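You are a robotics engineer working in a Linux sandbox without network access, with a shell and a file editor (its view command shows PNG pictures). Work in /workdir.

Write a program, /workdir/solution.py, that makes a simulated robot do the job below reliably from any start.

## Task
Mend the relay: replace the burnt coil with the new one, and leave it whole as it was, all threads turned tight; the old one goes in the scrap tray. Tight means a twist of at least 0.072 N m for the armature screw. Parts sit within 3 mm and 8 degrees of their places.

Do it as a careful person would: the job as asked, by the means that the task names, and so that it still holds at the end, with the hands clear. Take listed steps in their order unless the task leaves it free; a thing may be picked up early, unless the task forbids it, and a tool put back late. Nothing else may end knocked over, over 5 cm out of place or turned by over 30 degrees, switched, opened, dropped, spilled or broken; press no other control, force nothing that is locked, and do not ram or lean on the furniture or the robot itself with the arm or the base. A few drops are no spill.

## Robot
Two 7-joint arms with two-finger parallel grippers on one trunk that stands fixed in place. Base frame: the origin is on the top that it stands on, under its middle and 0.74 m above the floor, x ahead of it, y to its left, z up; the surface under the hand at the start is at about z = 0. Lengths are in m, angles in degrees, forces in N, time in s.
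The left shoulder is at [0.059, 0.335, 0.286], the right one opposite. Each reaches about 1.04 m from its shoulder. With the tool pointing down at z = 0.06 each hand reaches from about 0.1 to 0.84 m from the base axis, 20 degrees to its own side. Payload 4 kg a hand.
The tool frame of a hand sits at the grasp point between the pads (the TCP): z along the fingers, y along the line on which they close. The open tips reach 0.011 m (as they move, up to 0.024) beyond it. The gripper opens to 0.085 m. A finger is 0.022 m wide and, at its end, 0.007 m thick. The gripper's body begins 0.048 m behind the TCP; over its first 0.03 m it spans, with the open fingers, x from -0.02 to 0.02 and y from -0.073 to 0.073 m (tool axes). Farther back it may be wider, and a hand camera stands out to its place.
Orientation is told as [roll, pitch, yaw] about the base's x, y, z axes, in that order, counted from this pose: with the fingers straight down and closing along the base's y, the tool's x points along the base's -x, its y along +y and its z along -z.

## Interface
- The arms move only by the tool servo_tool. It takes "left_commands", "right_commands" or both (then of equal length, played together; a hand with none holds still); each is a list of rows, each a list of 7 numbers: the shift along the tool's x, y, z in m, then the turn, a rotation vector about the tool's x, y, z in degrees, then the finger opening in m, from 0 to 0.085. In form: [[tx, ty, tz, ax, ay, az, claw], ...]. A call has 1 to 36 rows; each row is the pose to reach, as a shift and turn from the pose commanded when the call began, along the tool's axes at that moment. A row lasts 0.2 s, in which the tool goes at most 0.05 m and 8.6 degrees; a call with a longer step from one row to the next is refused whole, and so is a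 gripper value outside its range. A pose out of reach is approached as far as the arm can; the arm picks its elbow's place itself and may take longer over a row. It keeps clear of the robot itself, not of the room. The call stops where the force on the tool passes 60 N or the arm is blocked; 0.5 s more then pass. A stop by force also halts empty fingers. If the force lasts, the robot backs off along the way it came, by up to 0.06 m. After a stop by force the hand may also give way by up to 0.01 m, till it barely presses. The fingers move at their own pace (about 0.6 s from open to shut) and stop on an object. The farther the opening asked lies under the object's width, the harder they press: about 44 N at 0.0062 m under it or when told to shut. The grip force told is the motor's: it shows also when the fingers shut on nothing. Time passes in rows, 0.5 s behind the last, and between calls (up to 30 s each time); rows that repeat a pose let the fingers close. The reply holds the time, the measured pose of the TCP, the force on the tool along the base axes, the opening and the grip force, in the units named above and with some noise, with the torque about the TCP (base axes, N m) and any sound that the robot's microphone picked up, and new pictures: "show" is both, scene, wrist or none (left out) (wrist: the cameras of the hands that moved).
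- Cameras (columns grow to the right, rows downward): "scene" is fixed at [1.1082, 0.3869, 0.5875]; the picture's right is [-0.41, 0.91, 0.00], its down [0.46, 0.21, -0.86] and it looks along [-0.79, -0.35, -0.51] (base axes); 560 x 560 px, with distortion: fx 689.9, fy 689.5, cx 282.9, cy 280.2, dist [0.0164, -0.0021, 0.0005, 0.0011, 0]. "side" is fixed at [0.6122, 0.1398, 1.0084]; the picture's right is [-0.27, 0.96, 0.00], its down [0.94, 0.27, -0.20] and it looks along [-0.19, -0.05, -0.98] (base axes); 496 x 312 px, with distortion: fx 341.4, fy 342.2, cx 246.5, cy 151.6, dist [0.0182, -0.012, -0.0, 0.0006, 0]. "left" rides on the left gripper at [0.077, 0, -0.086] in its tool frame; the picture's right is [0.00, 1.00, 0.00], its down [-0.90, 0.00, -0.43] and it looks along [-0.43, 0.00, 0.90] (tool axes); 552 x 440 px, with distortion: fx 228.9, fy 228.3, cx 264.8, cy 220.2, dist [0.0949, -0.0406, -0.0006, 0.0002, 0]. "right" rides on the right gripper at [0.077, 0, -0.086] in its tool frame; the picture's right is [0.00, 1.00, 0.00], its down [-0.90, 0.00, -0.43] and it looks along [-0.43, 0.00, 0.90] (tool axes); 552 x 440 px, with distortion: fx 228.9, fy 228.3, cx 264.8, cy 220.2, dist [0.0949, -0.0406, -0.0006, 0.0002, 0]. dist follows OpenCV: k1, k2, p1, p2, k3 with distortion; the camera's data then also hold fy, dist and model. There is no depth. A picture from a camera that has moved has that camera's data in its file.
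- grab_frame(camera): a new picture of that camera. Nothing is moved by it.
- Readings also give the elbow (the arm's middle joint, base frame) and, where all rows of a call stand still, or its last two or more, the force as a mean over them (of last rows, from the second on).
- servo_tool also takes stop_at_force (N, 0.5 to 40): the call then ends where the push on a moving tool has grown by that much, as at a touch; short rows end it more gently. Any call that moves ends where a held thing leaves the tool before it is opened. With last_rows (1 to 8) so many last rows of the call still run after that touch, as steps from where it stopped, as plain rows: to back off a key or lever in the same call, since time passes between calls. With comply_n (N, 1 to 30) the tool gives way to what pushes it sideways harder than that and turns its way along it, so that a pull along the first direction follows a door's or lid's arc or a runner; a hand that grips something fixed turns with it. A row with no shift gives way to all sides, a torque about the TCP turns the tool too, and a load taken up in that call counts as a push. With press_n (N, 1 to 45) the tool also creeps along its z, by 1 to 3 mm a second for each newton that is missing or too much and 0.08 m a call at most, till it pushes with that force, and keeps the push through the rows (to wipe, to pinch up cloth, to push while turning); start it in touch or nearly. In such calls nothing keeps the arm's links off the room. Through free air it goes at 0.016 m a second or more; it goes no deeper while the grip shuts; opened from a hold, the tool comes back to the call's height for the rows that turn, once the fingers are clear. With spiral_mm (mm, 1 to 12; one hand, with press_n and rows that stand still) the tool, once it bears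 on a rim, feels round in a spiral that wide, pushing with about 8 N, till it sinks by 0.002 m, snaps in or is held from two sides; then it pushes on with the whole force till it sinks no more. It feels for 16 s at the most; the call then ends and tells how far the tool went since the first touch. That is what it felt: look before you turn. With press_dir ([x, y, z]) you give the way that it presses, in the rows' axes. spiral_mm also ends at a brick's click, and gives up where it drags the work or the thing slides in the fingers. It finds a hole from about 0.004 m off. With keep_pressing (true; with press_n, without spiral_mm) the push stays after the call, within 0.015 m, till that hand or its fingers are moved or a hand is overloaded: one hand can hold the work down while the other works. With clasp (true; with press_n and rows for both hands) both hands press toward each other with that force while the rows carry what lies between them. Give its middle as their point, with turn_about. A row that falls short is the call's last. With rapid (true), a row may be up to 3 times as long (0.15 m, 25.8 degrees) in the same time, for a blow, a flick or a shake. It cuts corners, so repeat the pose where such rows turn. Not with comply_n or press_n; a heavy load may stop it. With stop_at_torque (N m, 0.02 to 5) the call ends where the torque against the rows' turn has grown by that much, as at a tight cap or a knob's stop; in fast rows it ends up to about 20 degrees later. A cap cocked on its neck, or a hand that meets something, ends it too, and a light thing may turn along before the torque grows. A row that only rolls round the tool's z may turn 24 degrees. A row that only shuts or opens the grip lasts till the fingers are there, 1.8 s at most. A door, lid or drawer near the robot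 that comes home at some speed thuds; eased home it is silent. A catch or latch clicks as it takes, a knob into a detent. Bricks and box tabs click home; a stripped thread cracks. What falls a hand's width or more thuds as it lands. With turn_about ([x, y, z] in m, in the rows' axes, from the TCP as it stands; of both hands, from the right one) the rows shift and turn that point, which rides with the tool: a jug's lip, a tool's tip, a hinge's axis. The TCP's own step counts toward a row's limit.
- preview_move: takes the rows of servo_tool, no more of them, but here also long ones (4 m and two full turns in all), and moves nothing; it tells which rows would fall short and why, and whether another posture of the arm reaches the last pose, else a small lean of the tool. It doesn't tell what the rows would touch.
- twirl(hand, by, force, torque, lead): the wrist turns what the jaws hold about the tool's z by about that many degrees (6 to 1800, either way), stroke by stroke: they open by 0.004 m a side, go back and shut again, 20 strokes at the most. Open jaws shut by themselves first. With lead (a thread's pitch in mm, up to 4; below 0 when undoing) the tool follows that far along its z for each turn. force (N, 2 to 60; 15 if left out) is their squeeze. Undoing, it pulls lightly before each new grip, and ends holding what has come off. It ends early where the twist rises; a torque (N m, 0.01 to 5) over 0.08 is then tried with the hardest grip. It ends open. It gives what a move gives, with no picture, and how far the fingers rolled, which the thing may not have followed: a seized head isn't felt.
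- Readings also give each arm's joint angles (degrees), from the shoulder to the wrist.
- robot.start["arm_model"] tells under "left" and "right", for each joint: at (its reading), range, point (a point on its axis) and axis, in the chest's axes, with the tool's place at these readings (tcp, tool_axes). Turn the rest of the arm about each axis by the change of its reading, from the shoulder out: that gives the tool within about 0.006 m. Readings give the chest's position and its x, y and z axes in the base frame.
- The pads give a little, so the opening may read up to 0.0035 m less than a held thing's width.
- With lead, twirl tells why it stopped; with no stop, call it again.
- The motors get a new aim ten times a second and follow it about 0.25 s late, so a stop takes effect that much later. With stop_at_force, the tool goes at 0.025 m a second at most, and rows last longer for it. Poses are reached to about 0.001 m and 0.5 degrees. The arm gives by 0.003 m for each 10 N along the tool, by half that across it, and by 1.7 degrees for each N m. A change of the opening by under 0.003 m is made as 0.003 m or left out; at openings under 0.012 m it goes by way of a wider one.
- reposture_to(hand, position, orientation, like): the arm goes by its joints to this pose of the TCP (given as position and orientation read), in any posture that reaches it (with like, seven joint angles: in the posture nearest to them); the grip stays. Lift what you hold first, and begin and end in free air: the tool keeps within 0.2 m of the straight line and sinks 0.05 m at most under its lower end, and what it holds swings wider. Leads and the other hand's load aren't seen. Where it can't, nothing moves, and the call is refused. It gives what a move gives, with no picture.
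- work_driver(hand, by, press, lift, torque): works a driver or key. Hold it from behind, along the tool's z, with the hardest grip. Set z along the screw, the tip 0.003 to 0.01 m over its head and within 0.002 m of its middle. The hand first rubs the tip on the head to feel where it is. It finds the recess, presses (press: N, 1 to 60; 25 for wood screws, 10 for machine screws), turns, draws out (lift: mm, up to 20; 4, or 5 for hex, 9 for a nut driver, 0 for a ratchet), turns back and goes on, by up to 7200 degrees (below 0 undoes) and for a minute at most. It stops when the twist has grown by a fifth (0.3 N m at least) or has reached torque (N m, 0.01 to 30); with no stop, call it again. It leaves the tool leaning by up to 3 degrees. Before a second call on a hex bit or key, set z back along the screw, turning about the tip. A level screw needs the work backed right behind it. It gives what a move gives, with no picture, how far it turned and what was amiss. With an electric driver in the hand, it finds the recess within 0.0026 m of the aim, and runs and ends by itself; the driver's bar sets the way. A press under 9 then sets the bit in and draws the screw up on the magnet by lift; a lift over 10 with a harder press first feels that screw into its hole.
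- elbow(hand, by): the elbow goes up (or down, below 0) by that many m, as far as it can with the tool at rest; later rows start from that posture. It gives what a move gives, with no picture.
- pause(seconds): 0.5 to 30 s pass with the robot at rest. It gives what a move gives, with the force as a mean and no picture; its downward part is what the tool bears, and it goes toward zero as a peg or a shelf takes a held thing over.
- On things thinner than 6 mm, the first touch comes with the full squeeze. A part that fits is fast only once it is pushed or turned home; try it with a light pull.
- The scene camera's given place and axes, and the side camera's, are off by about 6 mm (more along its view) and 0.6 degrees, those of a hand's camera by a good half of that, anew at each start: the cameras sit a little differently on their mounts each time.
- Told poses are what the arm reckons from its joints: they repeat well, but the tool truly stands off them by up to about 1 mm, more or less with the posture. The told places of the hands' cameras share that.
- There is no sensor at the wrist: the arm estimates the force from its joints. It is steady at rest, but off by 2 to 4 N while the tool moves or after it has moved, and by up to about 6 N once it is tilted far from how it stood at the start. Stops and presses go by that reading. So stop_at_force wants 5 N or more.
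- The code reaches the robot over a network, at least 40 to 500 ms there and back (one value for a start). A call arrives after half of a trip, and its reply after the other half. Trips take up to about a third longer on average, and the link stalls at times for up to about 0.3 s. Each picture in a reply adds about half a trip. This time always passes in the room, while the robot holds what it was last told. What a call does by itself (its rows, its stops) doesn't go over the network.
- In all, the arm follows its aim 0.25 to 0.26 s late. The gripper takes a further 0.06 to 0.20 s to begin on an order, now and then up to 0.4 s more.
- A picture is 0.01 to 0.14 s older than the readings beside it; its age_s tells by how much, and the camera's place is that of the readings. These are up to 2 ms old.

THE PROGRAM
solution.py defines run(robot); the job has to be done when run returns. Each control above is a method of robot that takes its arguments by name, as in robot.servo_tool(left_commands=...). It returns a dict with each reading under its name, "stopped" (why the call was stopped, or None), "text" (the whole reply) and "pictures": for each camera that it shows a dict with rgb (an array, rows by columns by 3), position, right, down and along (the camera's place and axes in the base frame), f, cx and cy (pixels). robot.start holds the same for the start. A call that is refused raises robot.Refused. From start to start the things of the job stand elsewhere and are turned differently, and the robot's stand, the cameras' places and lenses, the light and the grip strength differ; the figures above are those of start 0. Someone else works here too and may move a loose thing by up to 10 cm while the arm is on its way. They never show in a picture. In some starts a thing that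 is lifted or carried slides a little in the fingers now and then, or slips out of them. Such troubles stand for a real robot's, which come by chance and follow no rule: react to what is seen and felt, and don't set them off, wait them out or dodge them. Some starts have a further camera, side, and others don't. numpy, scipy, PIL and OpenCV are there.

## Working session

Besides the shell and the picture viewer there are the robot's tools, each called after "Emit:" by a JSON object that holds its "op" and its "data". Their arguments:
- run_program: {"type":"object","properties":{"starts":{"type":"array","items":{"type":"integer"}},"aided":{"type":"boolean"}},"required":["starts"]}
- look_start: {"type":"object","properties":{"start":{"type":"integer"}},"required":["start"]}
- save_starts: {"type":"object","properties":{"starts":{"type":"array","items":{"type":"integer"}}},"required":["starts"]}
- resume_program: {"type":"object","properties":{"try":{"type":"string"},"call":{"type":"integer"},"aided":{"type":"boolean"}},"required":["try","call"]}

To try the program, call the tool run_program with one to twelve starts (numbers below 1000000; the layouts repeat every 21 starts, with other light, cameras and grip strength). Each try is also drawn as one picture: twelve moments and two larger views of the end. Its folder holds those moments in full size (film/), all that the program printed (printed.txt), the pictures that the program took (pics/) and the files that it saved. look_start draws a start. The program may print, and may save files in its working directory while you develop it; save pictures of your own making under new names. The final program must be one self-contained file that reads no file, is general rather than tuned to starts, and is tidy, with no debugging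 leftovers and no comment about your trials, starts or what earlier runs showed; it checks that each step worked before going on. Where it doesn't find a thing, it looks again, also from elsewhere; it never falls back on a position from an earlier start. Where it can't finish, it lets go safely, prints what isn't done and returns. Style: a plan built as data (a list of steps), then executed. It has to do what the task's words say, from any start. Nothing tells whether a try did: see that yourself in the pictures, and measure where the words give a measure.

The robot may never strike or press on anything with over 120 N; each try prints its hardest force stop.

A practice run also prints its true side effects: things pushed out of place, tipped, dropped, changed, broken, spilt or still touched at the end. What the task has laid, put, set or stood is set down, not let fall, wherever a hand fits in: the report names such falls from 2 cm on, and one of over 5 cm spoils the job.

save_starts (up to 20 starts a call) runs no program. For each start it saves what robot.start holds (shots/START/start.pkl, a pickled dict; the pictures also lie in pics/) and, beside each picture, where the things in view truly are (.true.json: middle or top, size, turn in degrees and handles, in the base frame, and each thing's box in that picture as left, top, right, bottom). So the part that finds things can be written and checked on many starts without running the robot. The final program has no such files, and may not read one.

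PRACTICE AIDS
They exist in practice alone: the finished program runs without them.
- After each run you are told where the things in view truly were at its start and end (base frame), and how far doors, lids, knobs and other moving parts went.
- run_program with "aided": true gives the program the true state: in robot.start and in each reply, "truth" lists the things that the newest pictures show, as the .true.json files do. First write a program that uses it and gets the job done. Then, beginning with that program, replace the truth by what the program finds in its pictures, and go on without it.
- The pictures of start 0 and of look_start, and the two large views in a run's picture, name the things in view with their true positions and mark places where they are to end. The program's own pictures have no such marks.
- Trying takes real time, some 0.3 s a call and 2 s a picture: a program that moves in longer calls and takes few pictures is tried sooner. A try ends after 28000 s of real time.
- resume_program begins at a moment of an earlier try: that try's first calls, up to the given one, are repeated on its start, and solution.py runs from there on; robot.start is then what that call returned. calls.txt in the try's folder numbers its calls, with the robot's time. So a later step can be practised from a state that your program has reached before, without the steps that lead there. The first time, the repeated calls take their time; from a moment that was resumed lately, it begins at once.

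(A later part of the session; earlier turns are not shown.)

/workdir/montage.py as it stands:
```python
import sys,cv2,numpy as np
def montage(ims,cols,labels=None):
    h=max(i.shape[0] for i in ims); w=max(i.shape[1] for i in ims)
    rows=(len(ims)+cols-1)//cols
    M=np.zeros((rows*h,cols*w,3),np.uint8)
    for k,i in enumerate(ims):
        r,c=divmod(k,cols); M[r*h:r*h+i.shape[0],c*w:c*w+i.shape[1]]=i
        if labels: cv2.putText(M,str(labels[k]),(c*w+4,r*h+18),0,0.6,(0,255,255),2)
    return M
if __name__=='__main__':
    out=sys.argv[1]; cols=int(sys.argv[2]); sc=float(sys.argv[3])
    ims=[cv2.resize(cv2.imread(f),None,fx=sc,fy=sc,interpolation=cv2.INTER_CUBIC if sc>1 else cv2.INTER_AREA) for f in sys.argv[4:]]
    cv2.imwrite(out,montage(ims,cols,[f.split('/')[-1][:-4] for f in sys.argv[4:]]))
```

View /workdir/m.png

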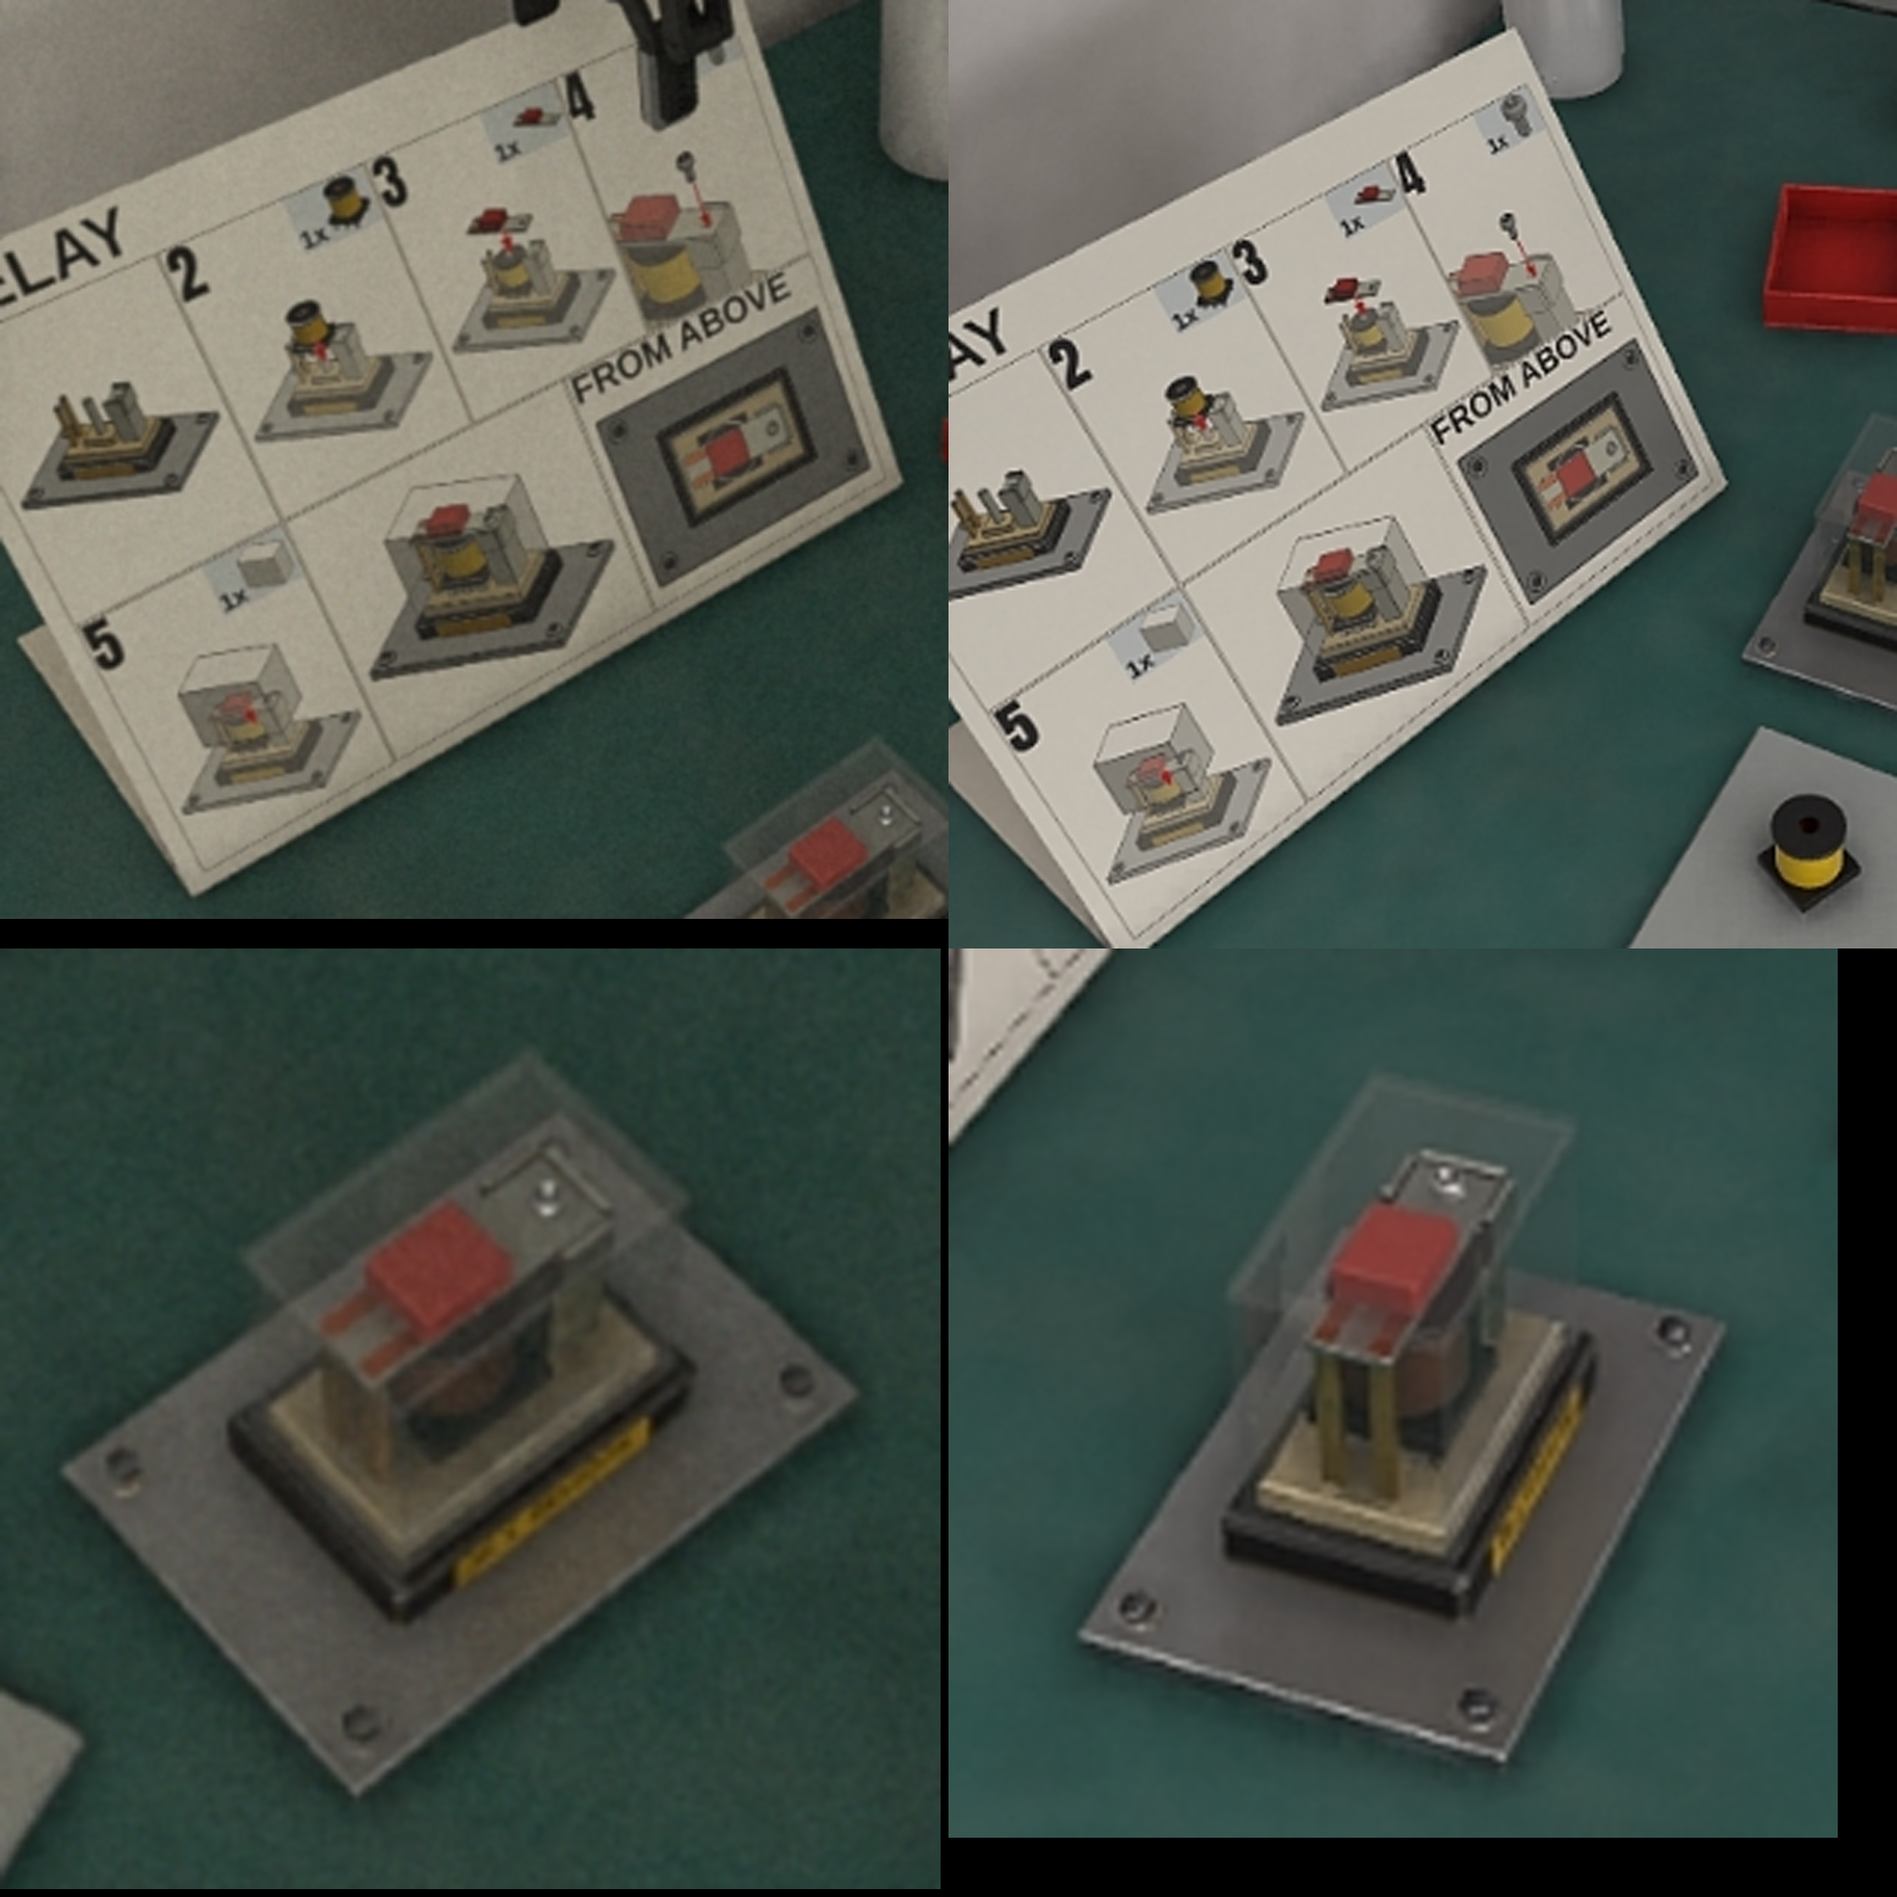

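```bash
mkdir -p /workdir/dev; cd /workdir; cat > dev/base.py <<'E'
import math, pickle
import numpy as np, cv2
from scipy.spatial.transform import Rotation as Rot
DOWN=np.diag([-1.,1.,-1.])
def ori(r=0,p=0,y=0): return Rot.from_euler('xyz',[r,p,y],degrees=True).as_matrix()@DOWN
def rpy(R): return Rot.from_matrix(R@DOWN).as_euler('xyz',degrees=True)
def rv(v): return Rot.from_rotvec(np.radians(v)).as_matrix()
def rvec(R): return np.degrees(Rot.from_matrix(R).as_rotvec())
A=lambda *a: np.array(a,float)
class Bot:
    def __init__(s,robot):
        s.r=robot; s.last=robot.start; s.claw={h:min(.085,s.last[h+'_gripper_width']) for h in('left','right')}; s.n=0; s.truth={}
        for h in s.claw:
            if s.last[h+'_finger_force']>3: s.claw[h]=0
        s.note(robot.start)
    def note(s,rep):
        if 'left_position' in rep: s.last=rep
        t=rep.get('truth') or []
        if isinstance(t,dict): t=t['things']
        for x in t:
            if 'centre' in x: s.truth[x['name']]=x
        return rep
    def pose(s,h): return np.array(s.last[h+'_position']),ori(*s.last[h+'_orientation'])
    def say(s,h,tag=''):
        L=s.last
        print(tag,h,'t',L['time_s'],'p',L[h+'_position'],'o',L[h+'_orientation'],'F',L[h+'_wrist_force'],'T',L[h+'_wrist_torque'],'w',L[h+'_gripper_width'],L[h+'_finger_force'],'stop',L.get('stopped'),[l for l in L['text'].split('\n') if not l.startswith(('left_','right_','chest','time_s'))])
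    def servo(s,h,rows,**k):
        return s.note(s.r.servo_tool(**{h+'_commands':[[float(v) for v in r] for r in rows]},**k))
    def go(s,h,p=None,R=None,claw=None,step=.04,deg=8,**k):
        if claw is not None: s.claw[h]=claw
        while True:
            p0,R0=s.pose(h)
            p1=p0 if p is None else np.array(p,float); R1=R0 if R is None else R
            d=R0.T@(p1-p0); w=rvec(R0.T@R1)
            n=max(1,math.ceil(np.linalg.norm(d)/step),math.ceil(np.linalg.norm(w)/deg))
            m=min(n,36)
            rep=s.servo(h,[[*(d*i/n),*(w*i/n),s.claw[h]] for i in range(1,m+1)],**k)
            if m==n or rep['stopped']: return rep
    def rel(s,h,d,step=.01,**k):
        p0,R0=s.pose(h); d=R0.T@np.array(d,float); n=min(36,max(1,math.ceil(np.linalg.norm(d)/step)))
        return s.servo(h,[[*(d*i/n),0,0,0,s.claw[h]] for i in range(1,n+1)],**k)
    def grip(s,h,w):
        s.claw[h]=w; return s.servo(h,[[0,0,0,0,0,0,w]]*2)
    def snap(s,cam,name=None):
        rep=s.note(s.r.grab_frame(camera=cam)); pic=rep['pictures'][cam]
        s.n+=1
        name=name or f'{s.n:02d}'
        pickle.dump(dict(pic=pic,last={k:v for k,v in s.last.items() if k!='pictures'},truth=dict(s.truth)),open(f'S_{name}.pkl','wb'))
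        return pic
    def aim(s,h,target,dist,R):
        """put the hand camera's axis on target"""
        cam=np.array(target)-dist*(R@A(-.43,0,.903))
        return s.go(h,cam-R@A(.077,0,-.086),R)
E
cat > dev/mk.sh <<'E'
#!/bin/bash
cat /workdir/dev/base.py - > /workdir/solution.py
E
chmod +x dev/mk.sh
dev/mk.sh <<'E'
def run(robot):
    b=Bot(robot); T=b.truth
    print(robot.start.keys()); print([a for a in dir(robot) if not a.startswith('_')])
    c=A(*T['relay cover']['centre']); L='left'
    b.go('right',A(.3,-.3,.45))
    b.go(L,c+A(0,0,.15),ori()); b.say(L); b.snap(L,'relay_top')
    rep=robot.grab_frame(camera='left'); print(rep.keys(), rep['text'])
    k=A(*T['coil']['centre'])
    b.go(L,k+A(-.0,0,.10),ori(0,-10,0)); b.say(L); b.snap(L,'coil_top')
    b.go(L,k+A(-.0,0,.04),ori(0,-10,0)); b.say(L); b.snap(L,'coil_top2')
    b.go(L,k+A(-.03,0,.03),ori(0,-40,0)); b.say(L); b.snap(L,'coil_side')
    b.go(L,k+A(-.03,0,.13),ori(0,-10,0))
    b.go(L,A(.45,.05,.25),ori(0,0,0))
    b.go(L,A(.5,-.08,.2),ori(0,0,-90)); b.say(L)
    b.go(L,A(.52,-.12,.18),ori(0,-40,-90)); b.say(L); b.snap(L,'leaf1')
    b.go(L,A(.40,-.12,.18),ori(0,-40,-90)); b.say(L); b.snap(L,'leaf2')
    b.go(L,A(.28,-.12,.18),ori(0,-40,-90)); b.say(L); b.snap(L,'leaf3')
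    b.go(L,c+A(0,0,.15),ori()); b.say(L)
    b.go(L,c+A(0,0,.015),ori()); b.say(L); b.snap(L,'cover0')
    b.grip(L,.052); b.say(L,'grip')
    for i in range(4):
        b.rel(L,A(0,0,.003)); b.say(L,'lift')
    b.rel(L,A(0,0,.08)); b.say(L,'lift'); b.snap(L,'cover1'); b.snap('scene','scene1')
    b.rel(L,A(0,.15,0)); b.say(L)
    b.go(L,c+A(0,.15,.015-.024+.006)); b.say(L)
    b.rel(L,A(0,0,-.012),step=.001,stop_at_force=6); b.say(L,'down')
    b.grip(L,.085)
    b.rel(L,A(0,0,.1),step=.03)
    b.go(L,c+A(0,0,.07),ori()); b.snap(L,'open0')
    b.go(L,c+A(-.025,0,.045),ori()); b.snap(L,'open1')
    b.go(L,c+A(0,0,.06),ori(0,0,-90)); b.snap(L,'open2')
    b.go(L,c+A(0,0.01,.03),ori(0,-35,-90)); b.snap(L,'open3')
    b.snap('scene','scene2')
E
```

```text
(no output)
```

Emit:
{"op": "run_program", "data": {"starts": [0], "aided": true}}

```text
start 0: the program ran to its end; ended at 68 s after 44 calls; force stops 0; side effects: none; picture: runs/002_start0/film.png
truly, at the start (base frame, m): coil middle [0.709, 0.01, 0.029], turned -149.0 degrees; relay armature middle [0.452, 0.07, 0.084], turned -180.0 degrees; armature screw middle [0.425, 0.07, 0.077], turned -180.0 degrees; relay cover middle [0.45, 0.07, 0.06], turned -180.0 degrees; burnt coil middle [0.456, 0.07, 0.053], turned -180.0 degrees; scrap tray top [0.221, -0.025, 0.004], turned 161.0 degrees; leaflet middle [0.414, -0.254, 0.133], turned -177.0 degrees; cross screwdriver middle [0.232, 0.132, 0.015], turned 0.0 degrees; scrap tray middle [0.221, -0.025, 0.015], turned 161.0 degrees
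truly, at the end (base frame, m): coil middle [0.709, 0.01, 0.029], turned -149.0 degrees; relay armature middle [0.452, 0.07, 0.084], turned -180.0 degrees; armature screw middle [0.425, 0.07, 0.077], turned -180.0 degrees; relay cover middle [0.45, 0.22, 0.036], turned -180.0 degrees; burnt coil middle [0.456, 0.07, 0.053], turned -180.0 degrees; scrap tray top [0.221, -0.025, 0.004], turned 161.0 degrees; cross screwdriver middle [0.232, 0.132, 0.015], turned 0.0 degrees; scrap tray middle [0.221, -0.025, 0.015], turned 161.0 degrees; kitting board middle [0.726, 0.061, 0.008], turned 160.0 degrees; leaflet middle [0.414, -0.254, 0.133], turned -177.0 degrees
out the tool's z of: [30.0, -320.0]"]
 left t 31.7 p [0.4508, 0.0698, 0.2119] o [0.2, 0.1, 0.1] F [1.9, -1.0, 1.7] T [0.27, 0.06, -0.15] w 0.0851 0.1 stop None ["left joints allow a turn about the tool's z of: [80.0, -360.0]"]
 left t 33.7 p [0.4503, 0.07, 0.0742] o [0.2, 0.0, -0.1] F [1.6, -0.2, 2.6] T [0.04, 0.15, -0.08] w 0.0851 0.0 stop None ["left joints allow a turn about the tool's z of: [90.0, -360.0]"]
grip left t 36.2 p [0.4502, 0.0695, 0.0748] o [0.1, 0.0, -0.1] F [1.4, -0.6, 2.8] T [0.09, 0.1, -0.08] w 0.0551 17.4 stop None ["left joints allow a turn about the tool's z of: [90.0, -360.0]"]
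lift left t 37.4 p [0.4502, 0.0695, 0.0748] o [0.1, 0.0, -0.1] F [2.7, -2.1, -4.9] T [0.07, 0.07, -0.06] w 0.0548 16.8 stop None ["left joints allow a turn about the tool's z of: [90.0, -360.0]"]
lift left t 38.5 p [0.4502, 0.0695, 0.0748] o [0.1, 0.0, -0.1] F [3.3, -2.5, -12.8] T [0.03, 0.01, -0.08] w 0.0548 16.6 stop None ["left joints allow a turn about the tool's z of: [90.0, -360.0]"]
lift left t 39.8 p [0.4501, 0.0694, 0.0837] o [0.1, 0.0, -0.1] F [3.5, -0.5, 0.3] T [0.14, 0.48, -0.13] w 0.0548 16.7 stop None ["left joints allow a turn about the tool's z of: [90.0, -360.0]", 'heard: pop']
lift left t 41.0 p [0.4498, 0.0696, 0.0861] o [0.1, 0.0, -0.1] F [1.7, -1.0, 0.3] T [0.23, 0.12, -0.1] w 0.0548 17.4 stop None ["left joints allow a turn about the tool's z of: [90.0, -360.0]"]
lift left t 43.5 p [0.4502, 0.0692, 0.1671] o [0.2, 0.0, -0.1] F [0.4, -0.5, -1.1] T [0.09, -0.04, -0.02] w 0.0548 17.0 stop None ["left joints allow a turn about the tool's z of: [90.0, -360.0]"]
 left t 48.8 p [0.4502, 0.2199, 0.1663] o [0.1, 0.0, -0.1] F [2.2, -1.2, -0.2] T [0.31, 0.19, -0.09] w 0.0548 16.7 stop None ["left joints allow a turn about the tool's z of: [80.0, -360.0]"]
 left t 50.5 p [0.45, 0.2191, 0.0566] o [0.1, 0.0, -0.1] F [1.6, 1.9, 1.7] T [-0.17, 0.03, -0.04] w 0.0548 16.7 stop None ["left joints allow a turn about the tool's z of: [80.0, -360.0]"]
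down left t 53.1 p [0.4503, 0.2193, 0.0531] o [-0.1, -0.2, -0.2] F [1.6, -1.4, 0.7] T [0.22, 0.12, -0.14] w 0.0548 17.3 stop stopped in row 8 (left hand): the force on the tool changed by as much as was asked; the commanded pose now lies on the row's line, as far along as the tool got ["left joints allow a turn about the tool's z of: [80.0, -360.0]", "stopped in row 8 (left hand): the force on the tool changed by as much as was asked; the commanded pose now lies on the row's line, as far along as the tool got"]
```

```bash
cd /workdir; ls runs/002_start0 runs/002_start0/*/ | head -70; head -c 2500 runs/002_start0/printed.txt; head -8 runs/002_start0/calls.txt | cut -c1-300
cat > dev/v.py <<'E'
#!/usr/bin/env python3
"""v.py run cols scale name[:x0,y0,x1,y1] ..."""
import sys,pickle,cv2,glob,numpy as np
sys.path.insert(0,'/workdir')
from montage import montage
run=sorted(glob.glob(f'/workdir/runs/{sys.argv[1]}*'))[0]; cols=int(sys.argv[2]); W=int(sys.argv[3]); ims=[];L=[]
for a in sys.argv[4:]:
    n,*box=a.split(':')
    f=glob.glob(f'{run}/**/S_{n}.pkl',recursive=True)
    im=pickle.load(open(f[0],'rb'))['pic']['rgb'][:,:,::-1] if f else cv2.imread(glob.glob(f'{run}/**/{n}*.*g',recursive=True)[0])
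    if box:
        x0,y0,x1,y1=map(int,box[0].split(',')); im=im[y0:y1,x0:x1]
    k=W/im.shape[1]
    im=cv2.resize(im,None,fx=k,fy=k,interpolation=cv2.INTER_CUBIC)
    im=(255*(im/255.)**.75).astype(np.uint8)
    ims.append(im);L.append(n)
cv2.imwrite('/workdir/m.png',montage(ims,cols,L))
E
chmod +x dev/v.py; dev/v.py 002 3 660 leaf1 leaf2 leaf3 coil_top coil_top2 coil_side cover0 cover1 relay_top
```

```text
runs/002_start0:
S_coil_side.pkl
S_coil_top.pkl
S_coil_top2.pkl
S_cover0.pkl
S_cover1.pkl
S_leaf1.pkl
S_leaf2.pkl
S_leaf3.pkl
S_open0.pkl
S_open1.pkl
S_open2.pkl
S_open3.pkl
S_relay_top.pkl
S_scene1.pkl
S_scene2.pkl
calls.txt
film
film.png
pics
printed.txt
solution.py

runs/002_start0/film/:
00_0s.png
01_7s.png
02_13s.png
03_21s.png
04_28s.png
05_34s.png
06_45s.png
07_50s.png
08_57s.png
09_64s.png
10_68s.png
11_68s.png

runs/002_start0/pics/:
000_left.json
000_left.png
000_right.json
000_right.png
000_scene.json
000_scene.png
000_side.json
000_side.png
003_left.json
003_left.png
004_left.json
004_left.png
007_left.json
007_left.png
009_left.json
009_left.png
011_left.json
011_left.png
018_left.json
018_left.png
020_left.json
020_left.png
023_left.json
023_left.png
027_left.json
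027_left.png
035_left.json
035_left.png
036_scene.json
036_scene.png
045_left.json
045_left.png
dict_keys(['stopped', 'text', 'time_s', 'left_position', 'left_orientation', 'left_wrist_force', 'left_wrist_torque', 'left_gripper_width', 'left_finger_force', 'left_joint angles', 'left_elbow', 'right_position', 'right_orientation', 'right_wrist_force', 'right_wrist_torque', 'right_gripper_width', 'right_finger_force', 'right_joint angles', 'right_elbow', 'chest position', 'chest axes', 'truth', 'pictures', 'arm_model'])
['Refused', 'start']
 left t 3.8 p [0.4503, 0.0692, 0.2093] o [0.2, 0.1, -0.2] F [1.5, 0.5, 2.2] T [0.12, 0.05, 0.0] w 0.0851 0.0 stop None ["left joints allow a turn about the tool's z of: [80.0, -360.0]"]
dict_keys(['stopped', 'text', 'taken', 'truth', 'pictures']) taken
 left t 7.4 p [0.7097, 0.0114, 0.1306] o [0.0, -9.8, 0.4] F [1.9, 0.4, 1.8] T [-0.11, 0.08, 0.0] w 0.0851 0.1 stop None ["left joints allow a turn about the tool's z of: [40.0, -340.0]"]
 left t 9.3 p [0.7095, 0.0104, 0.0695] o [-0.1, -10.2, -0.1] F [0.3, -1.5, 1.2] T [0.31, -0.05, 0.01] w 0.0851 0.1 stop None ["left joints allow a turn about the tool's z of: [40.0, -340.0]"]
 left t 12.2 p [0.6779, 0.0093, 0.0587] o [-0.3, -40.0, 0.1] F [0.6, -2.0, 1.6] T [0.24, -0.06, 0.06] w 0.0851 0.1 stop None ["left joints allow a turn about the tool's z of: [100.0, -360.0]"]
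 left t 21.4 p [0.4937, -0.0619, 0.2065] o [-0.1, 0.0, -76.9] F [1.8, 0.6, 1.0] T [-0.11, 0.13, -0.09] w 0.0851 0.0 stop None ['left hand out of reach, approached as far as the arm can: row 11 (row 11: joint 7 at its end (1 is at the shoulder); short by 0.009 m and 5.0 degrees)', "left joints allow a turn about the tool's z of: [0.0, -360.0]"]
 left t 22.8 p [0.4991, -0.0754, 0.1992] o [-1.0, -10.0, -79.9] F [3.7, -0.5, 0.7] T [0.18, 0.39, -0.03] w 0.0851 0.1 stop None ['left hand out of reach, approached as far as the arm can: row 2 (row 2: joint 7 at its end (1 is at the shoulder); short by 0.007 m and 4.0 degrees)', "left joints allow a turn about the tool's z of: [0.0, -350.0]"]
 left t 25.2 p [0.4, -0.12, 0.1806] o [0.2, -40.2, -89.7] F [-0.6, 1.3, 0.6] T [0.01, -0.17, -0.02] w 0.0851 0.0 stop None ["left joints allow a turn about the tool's z of: [10.0, -350.0]"]
 left t 27.5 p [0.2796, -0.1196, 0.1795] o [0.0, -40.2, -90.1] F [0.4, -0.4, 2.1] T [0.41, -0.16, -0.16] w 0.0851 0.0 stop None ["left joints allow a turn about the tool's z of: [30.0, -320.0]"]
 left t 31.7 p [0.4508, 0.0698, 0.2119] o [0.2, 0.1, 0.1] F [1.9, -1.0, 1.7] T [0.27, 0.06, -0.15] w 0.0851 0.1 stop None ["left joints allow a turn a1 1.8 s servo_tool
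2 3.8 s servo_tool
3 4.2 s grab_frame
4 4.8 s grab_frame
5 7.4 s servo_tool
6 7.8 s grab_frame
7 9.3 s servo_tool
8 9.8 s grab_frame
```

View /workdir/m.png

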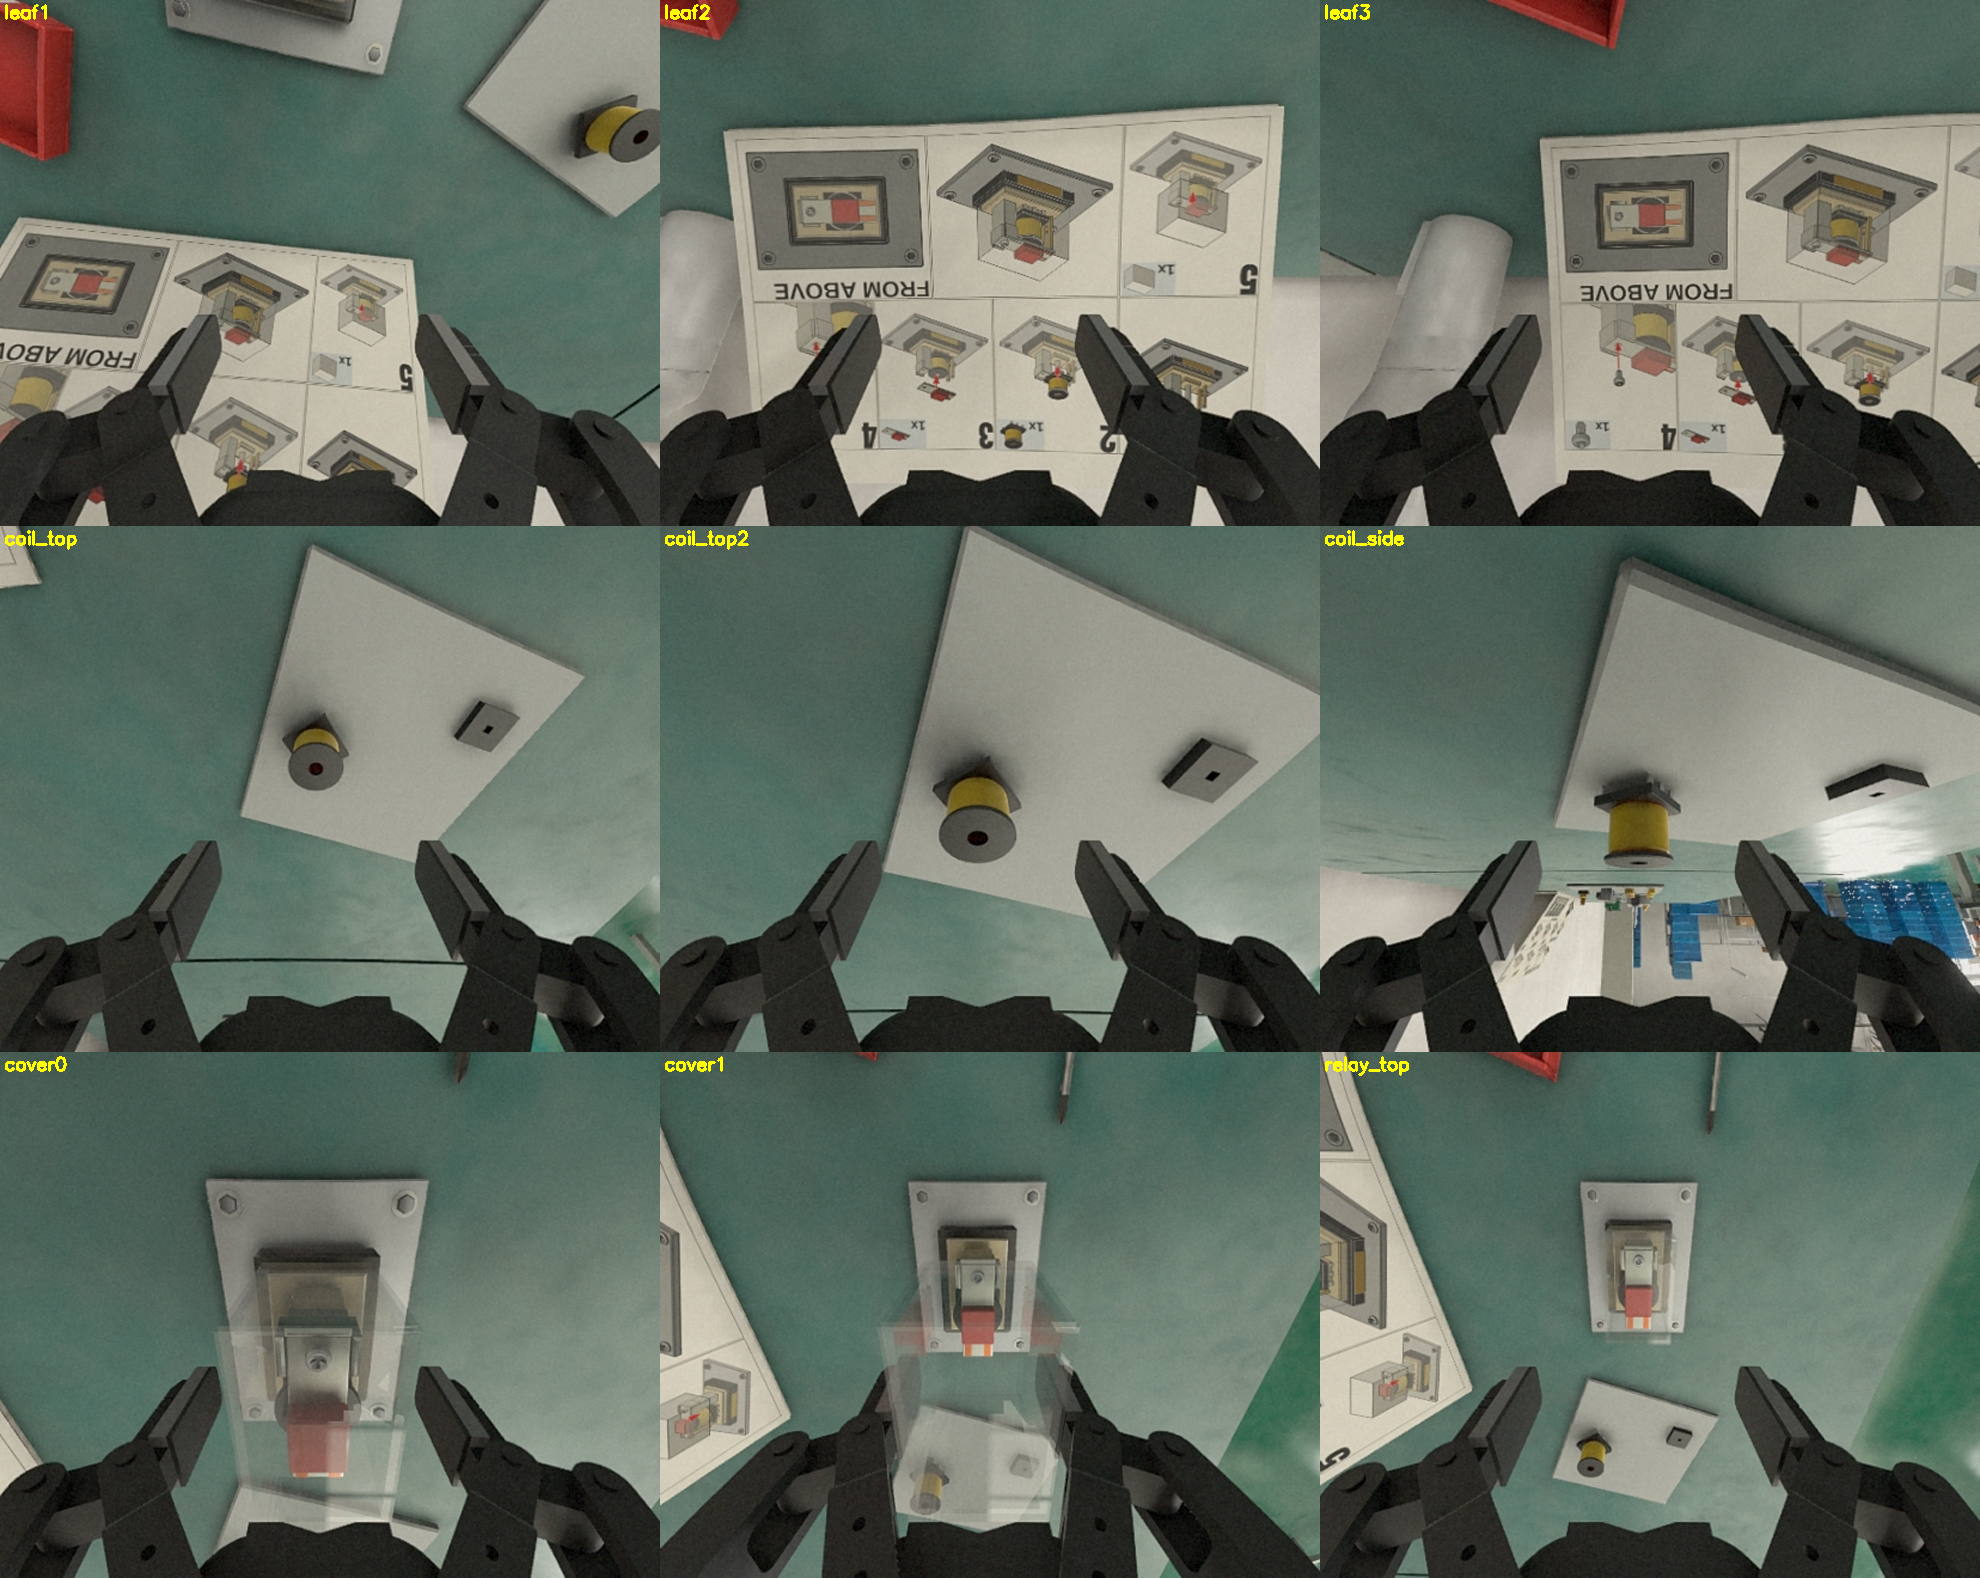

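```bash
cd /workdir; dev/v.py 002 3 660 open0:180,100,360,330 open1:180,120,360,350 open2:140,100,400,360 open3:140,100,400,360 coil_side:210,190,330,310 coil_top2:210,180,330,300
```

```text
(no output)
```

View /workdir/m.png

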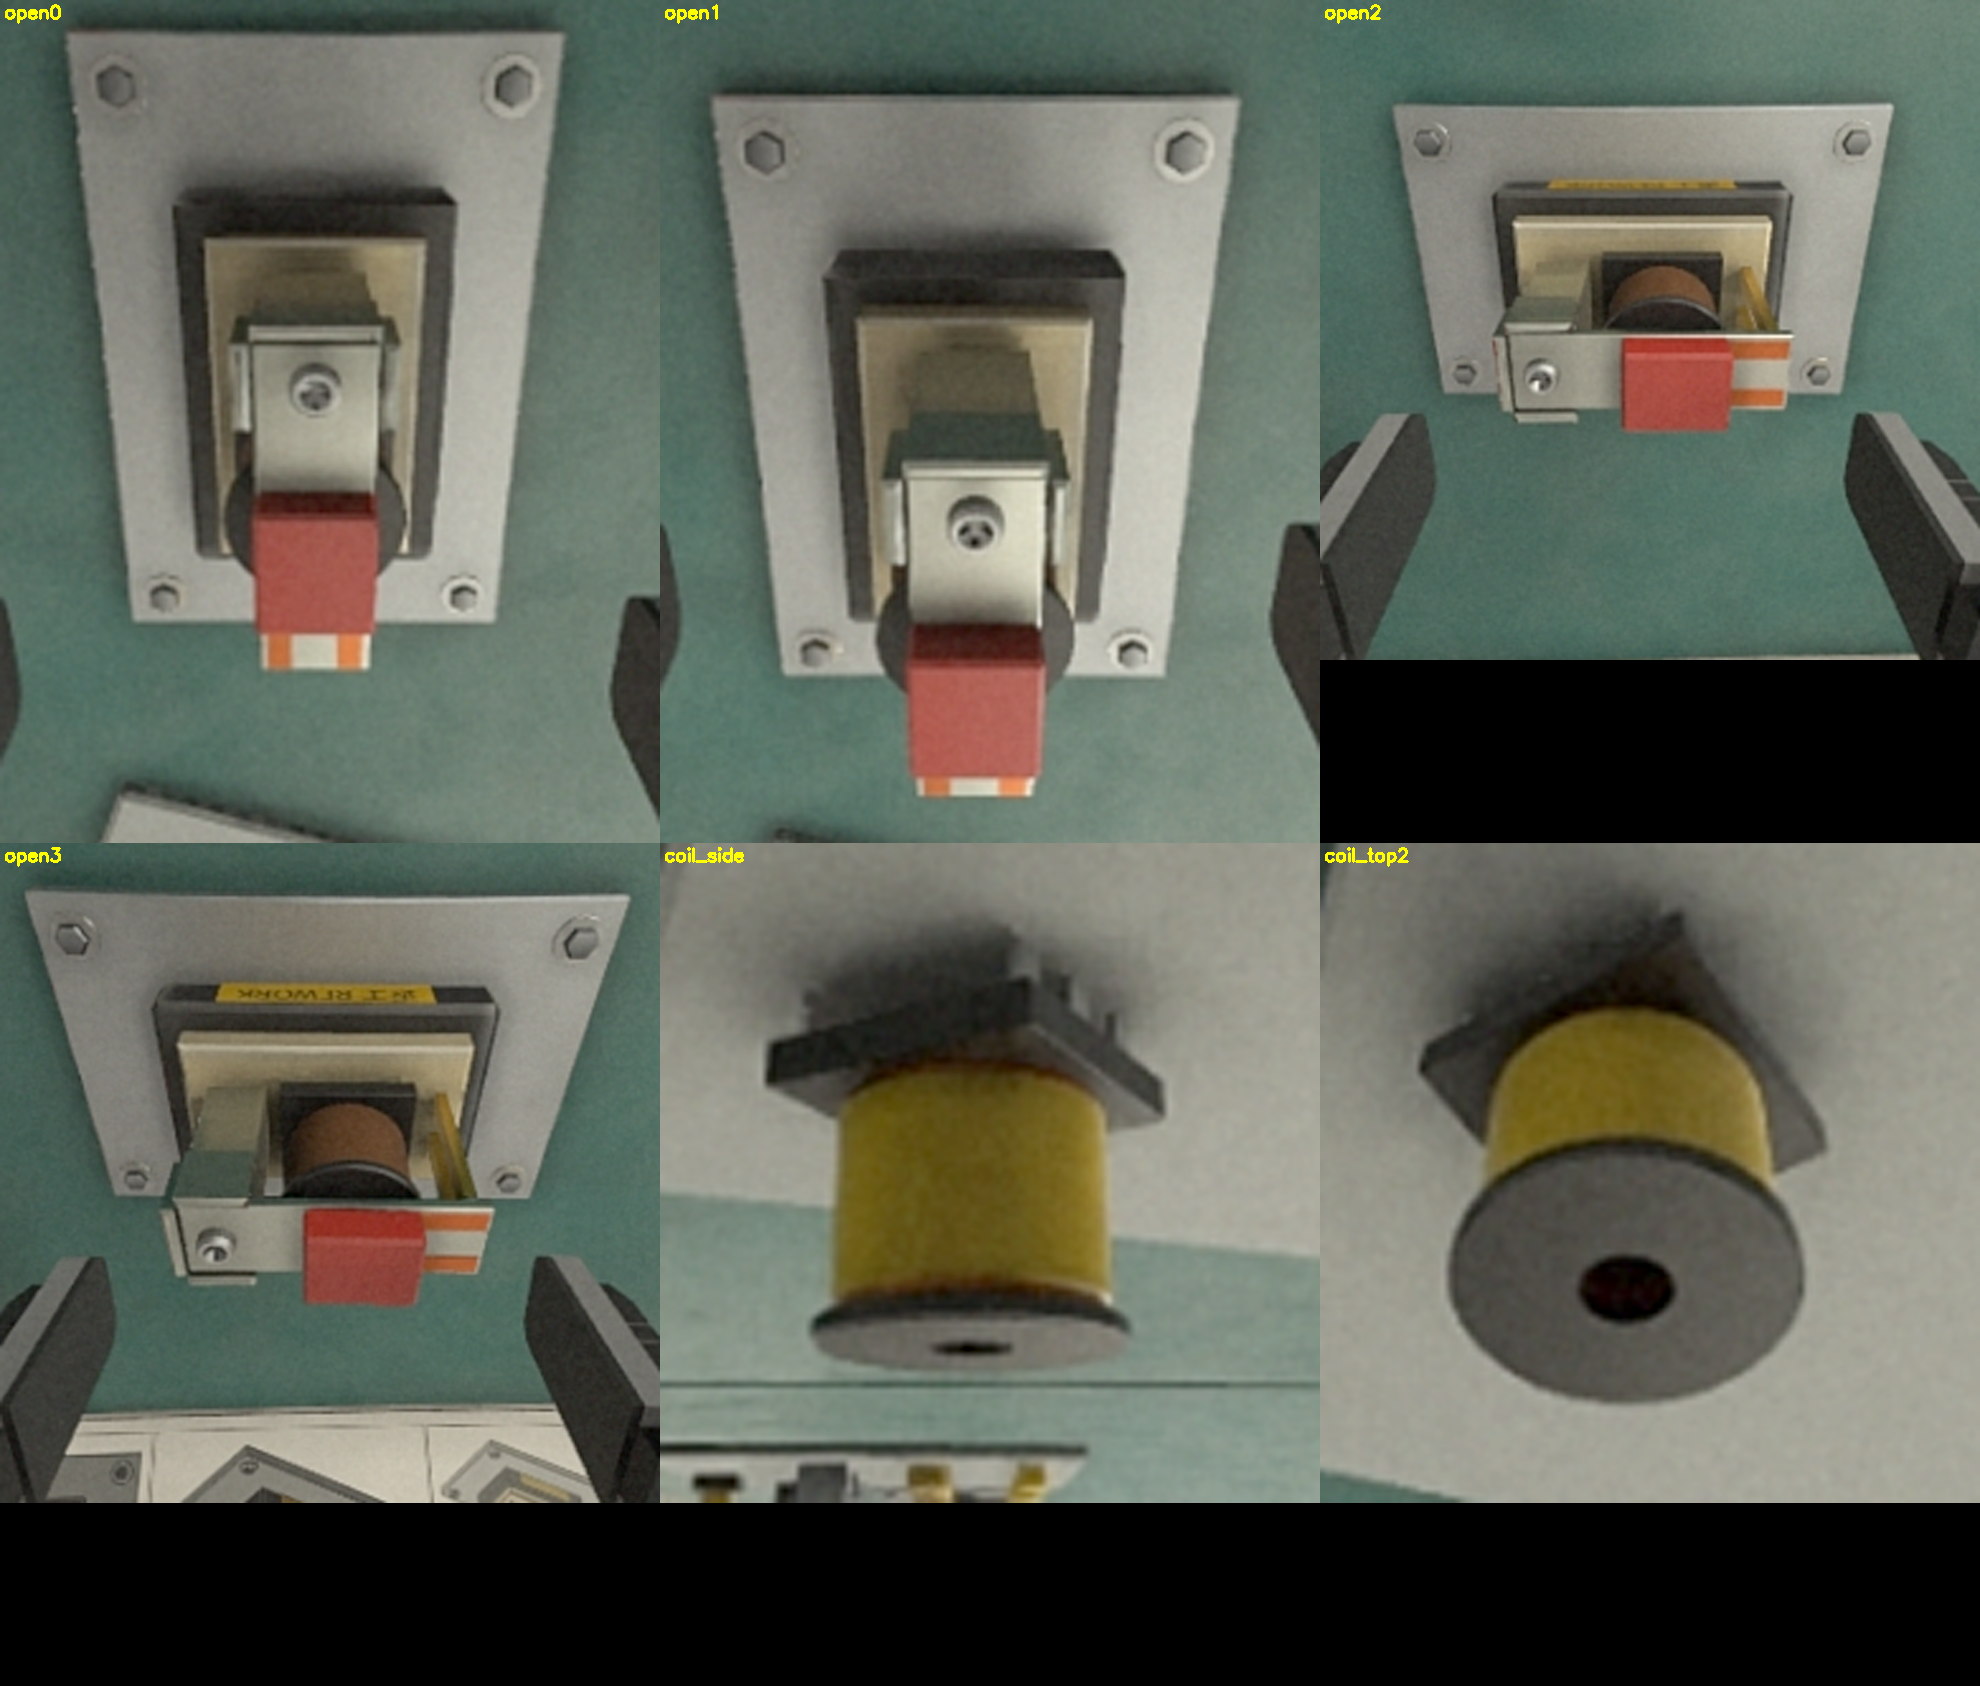

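```bash
cd /workdir; python3 - <<'E'
import re
s=open('dev/base.py').read()
s=s.replace("if not l.startswith(('left_','right_','chest','time_s'))])","if not l.startswith(('left_','right_','chest','time_s','stopped in')) and 'joints allow' not in l])").replace("'stop',L.get('stopped')","'stop',(L.get('stopped') or '')[:90]")
open('dev/base.py','w').write(s)
E
dev/mk.sh <<'E'
def run(robot):
    b=Bot(robot); T=b.truth; L='left'
    s=A(.425,.07,.084)
    b.go(L,s+A(0,0,.08),ori()); b.grip(L,0.0); b.say(L); b.snap(L,'closed')
    for nm,d in (('screw',A(0,0,0)),('fence',A(0,.016,0)),('red',A(.031,0,.006))):
        b.go(L,s+d+A(0,0,.032),ori()); b.go(L,s+d+A(0,0,.032),ori())
        b.rel(L,A(0,0,-.02),step=.0006,stop_at_force=5); b.say(L,nm)
        b.rel(L,A(0,0,.02))
    b.go(L,s+A(0,0,.04),ori()); b.grip(L,.016)
    b.go(L,s+A(0,0,.03),ori()); b.go(L,s+A(0,0,.03),ori());
    b.rel(L,A(0,0,-.02),step=.0006,stop_at_force=5); b.say(L,'open16')
    b.rel(L,A(0,0,.0012)); b.say(L); b.snap(L,'pre')
    b.grip(L,0); b.say(L); b.snap(L,'gripped')
    rep=b.note(robot.twirl(hand=L,by=-720,force=40,lead=-0.7)); b.say(L,'twirl'); print({k:v for k,v in rep.items() if not k.startswith(('left','right','text','pict','truth'))})
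    b.snap(L,'after'); print(T['armature screw'])
E
```

```text
(no output)
```

Emit:
{"op": "resume_program", "data": {"try": "002_start0", "call": 44, "aided": true}}

```text
start 0: the program ran to its end; ended at 127 s after 26 calls; force stops 0; side effects: none; picture: runs/003_start0/film.png
truly, at the start (base frame, m): coil middle [0.709, 0.01, 0.029], turned -149.0 degrees; relay armature middle [0.452, 0.07, 0.084], turned -180.0 degrees; armature screw middle [0.425, 0.07, 0.077], turned -180.0 degrees; relay cover middle [0.45, 0.07, 0.06], turned -180.0 degrees; burnt coil middle [0.456, 0.07, 0.053], turned -180.0 degrees; scrap tray top [0.221, -0.025, 0.004], turned 161.0 degrees; leaflet middle [0.414, -0.254, 0.133], turned -177.0 degrees; cross screwdriver middle [0.232, 0.132, 0.015], turned 0.0 degrees; scrap tray middle [0.221, -0.025, 0.015], turned 161.0 degrees
truly, at the end (base frame, m): coil middle [0.709, 0.01, 0.029], turned -149.0 degrees; relay armature middle [0.452, 0.07, 0.084], turned 180.0 degrees; armature screw middle [0.425, 0.07, 0.078], turned -180.0 degrees; relay cover middle [0.45, 0.22, 0.036], turned -180.0 degrees; burnt coil middle [0.456, 0.07, 0.053], turned -180.0 degrees; scrap tray top [0.221, -0.025, 0.004], turned 161.0 degrees; cross screwdriver middle [0.232, 0.132, 0.015], turned 0.0 degrees; scrap tray middle [0.221, -0.025, 0.015], turned 161.0 degrees; leaflet middle [0.414, -0.254, 0.133], turned -177.0 degrees; kitting board middle [0.726, 0.061, 0.008], turned 160.0 degrees
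 left t 73.5 p [0.4244, 0.0696, 0.1637] o [-0.1, -0.2, 0.0] F [1.7, -0.1, 0.7] T [0.04, 0.17, -0.06] w 0.0 35.8 stop  []
screw left t 81.2 p [0.4253, 0.0697, 0.1079] o [0.1, 0.0, -0.1] F [1.3, 0.5, 2.4] T [-0.05, 0.13, 0.01] w 0.0 33.6 stop stopped in row 18 (left hand): the force on the tool changed by as much as was asked; the  []
fence left t 90.0 p [0.4246, 0.0859, 0.1061] o [0.0, 0.1, 0.1] F [1.0, -0.4, 2.6] T [0.21, -0.02, -0.04] w 0.0 35.2 stop stopped in row 21 (left hand): the force on the tool changed by as much as was asked; the  []
red left t 98.4 p [0.4557, 0.0699, 0.1139] o [0.0, 0.1, 0.1] F [0.7, 0.1, 1.9] T [0.06, 0.15, 0.01] w 0.0 35.2 stop stopped in row 20 (left hand): the force on the tool changed by as much as was asked; the  []
open16 left t 109.7 p [0.425, 0.0692, 0.1064] o [-0.1, -0.1, 0.1] F [0.3, 0.1, 0.6] T [0.03, 0.04, -0.04] w 0.0159 0.1 stop stopped in row 20 (left hand): the force on the tool changed by as much as was asked; the  []
 left t 110.8 p [0.425, 0.0692, 0.1075] o [-0.1, -0.1, 0.1] F [1.0, -0.1, 0.5] T [0.01, 0.15, 0.04] w 0.0159 0.1 stop  []
 left t 113.0 p [0.425, 0.0692, 0.108] o [0.0, -0.1, 0.1] F [0.8, 0.6, 2.2] T [0.14, 0.06, 0.0] w 0.0 33.8 stop  []
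twirl left t 125.8 p [0.4247, 0.0685, 0.108] o [0.0, -0.1, 7.0] F [2.5, 0.2, 1.1] T [0.03, 0.27, 0.03] w 0.0129 0.0 stop it turns too hard, or the strokes slip, at about 0.02 N m ['fingers rolled: -2.0', 'strokes: 2', 'stopped: it turns too hard, or the strokes slip, at about 0.02 N m']
{'stopped': 'it turns too hard, or the strokes slip, at about 0.02 N m', 'time_s': 125.8, 'chest position': [-0.0, 0.0, 0.286], 'chest axes': [[1.0, 0.0, 0.0], [0.0, 1.0, 0.0], [0.0, 0.0, 1.0]], 'fingers rolled': -2.0, 'strokes': 2}
{'name': 'armature screw', 'centre': [0.425, 0.07, 0.078], 'size': [0.009, 0.009, 0.013], 'yaw': -180.0, 'tilt': 0, 'foot_top_z': [0.071, 0.084]}
```

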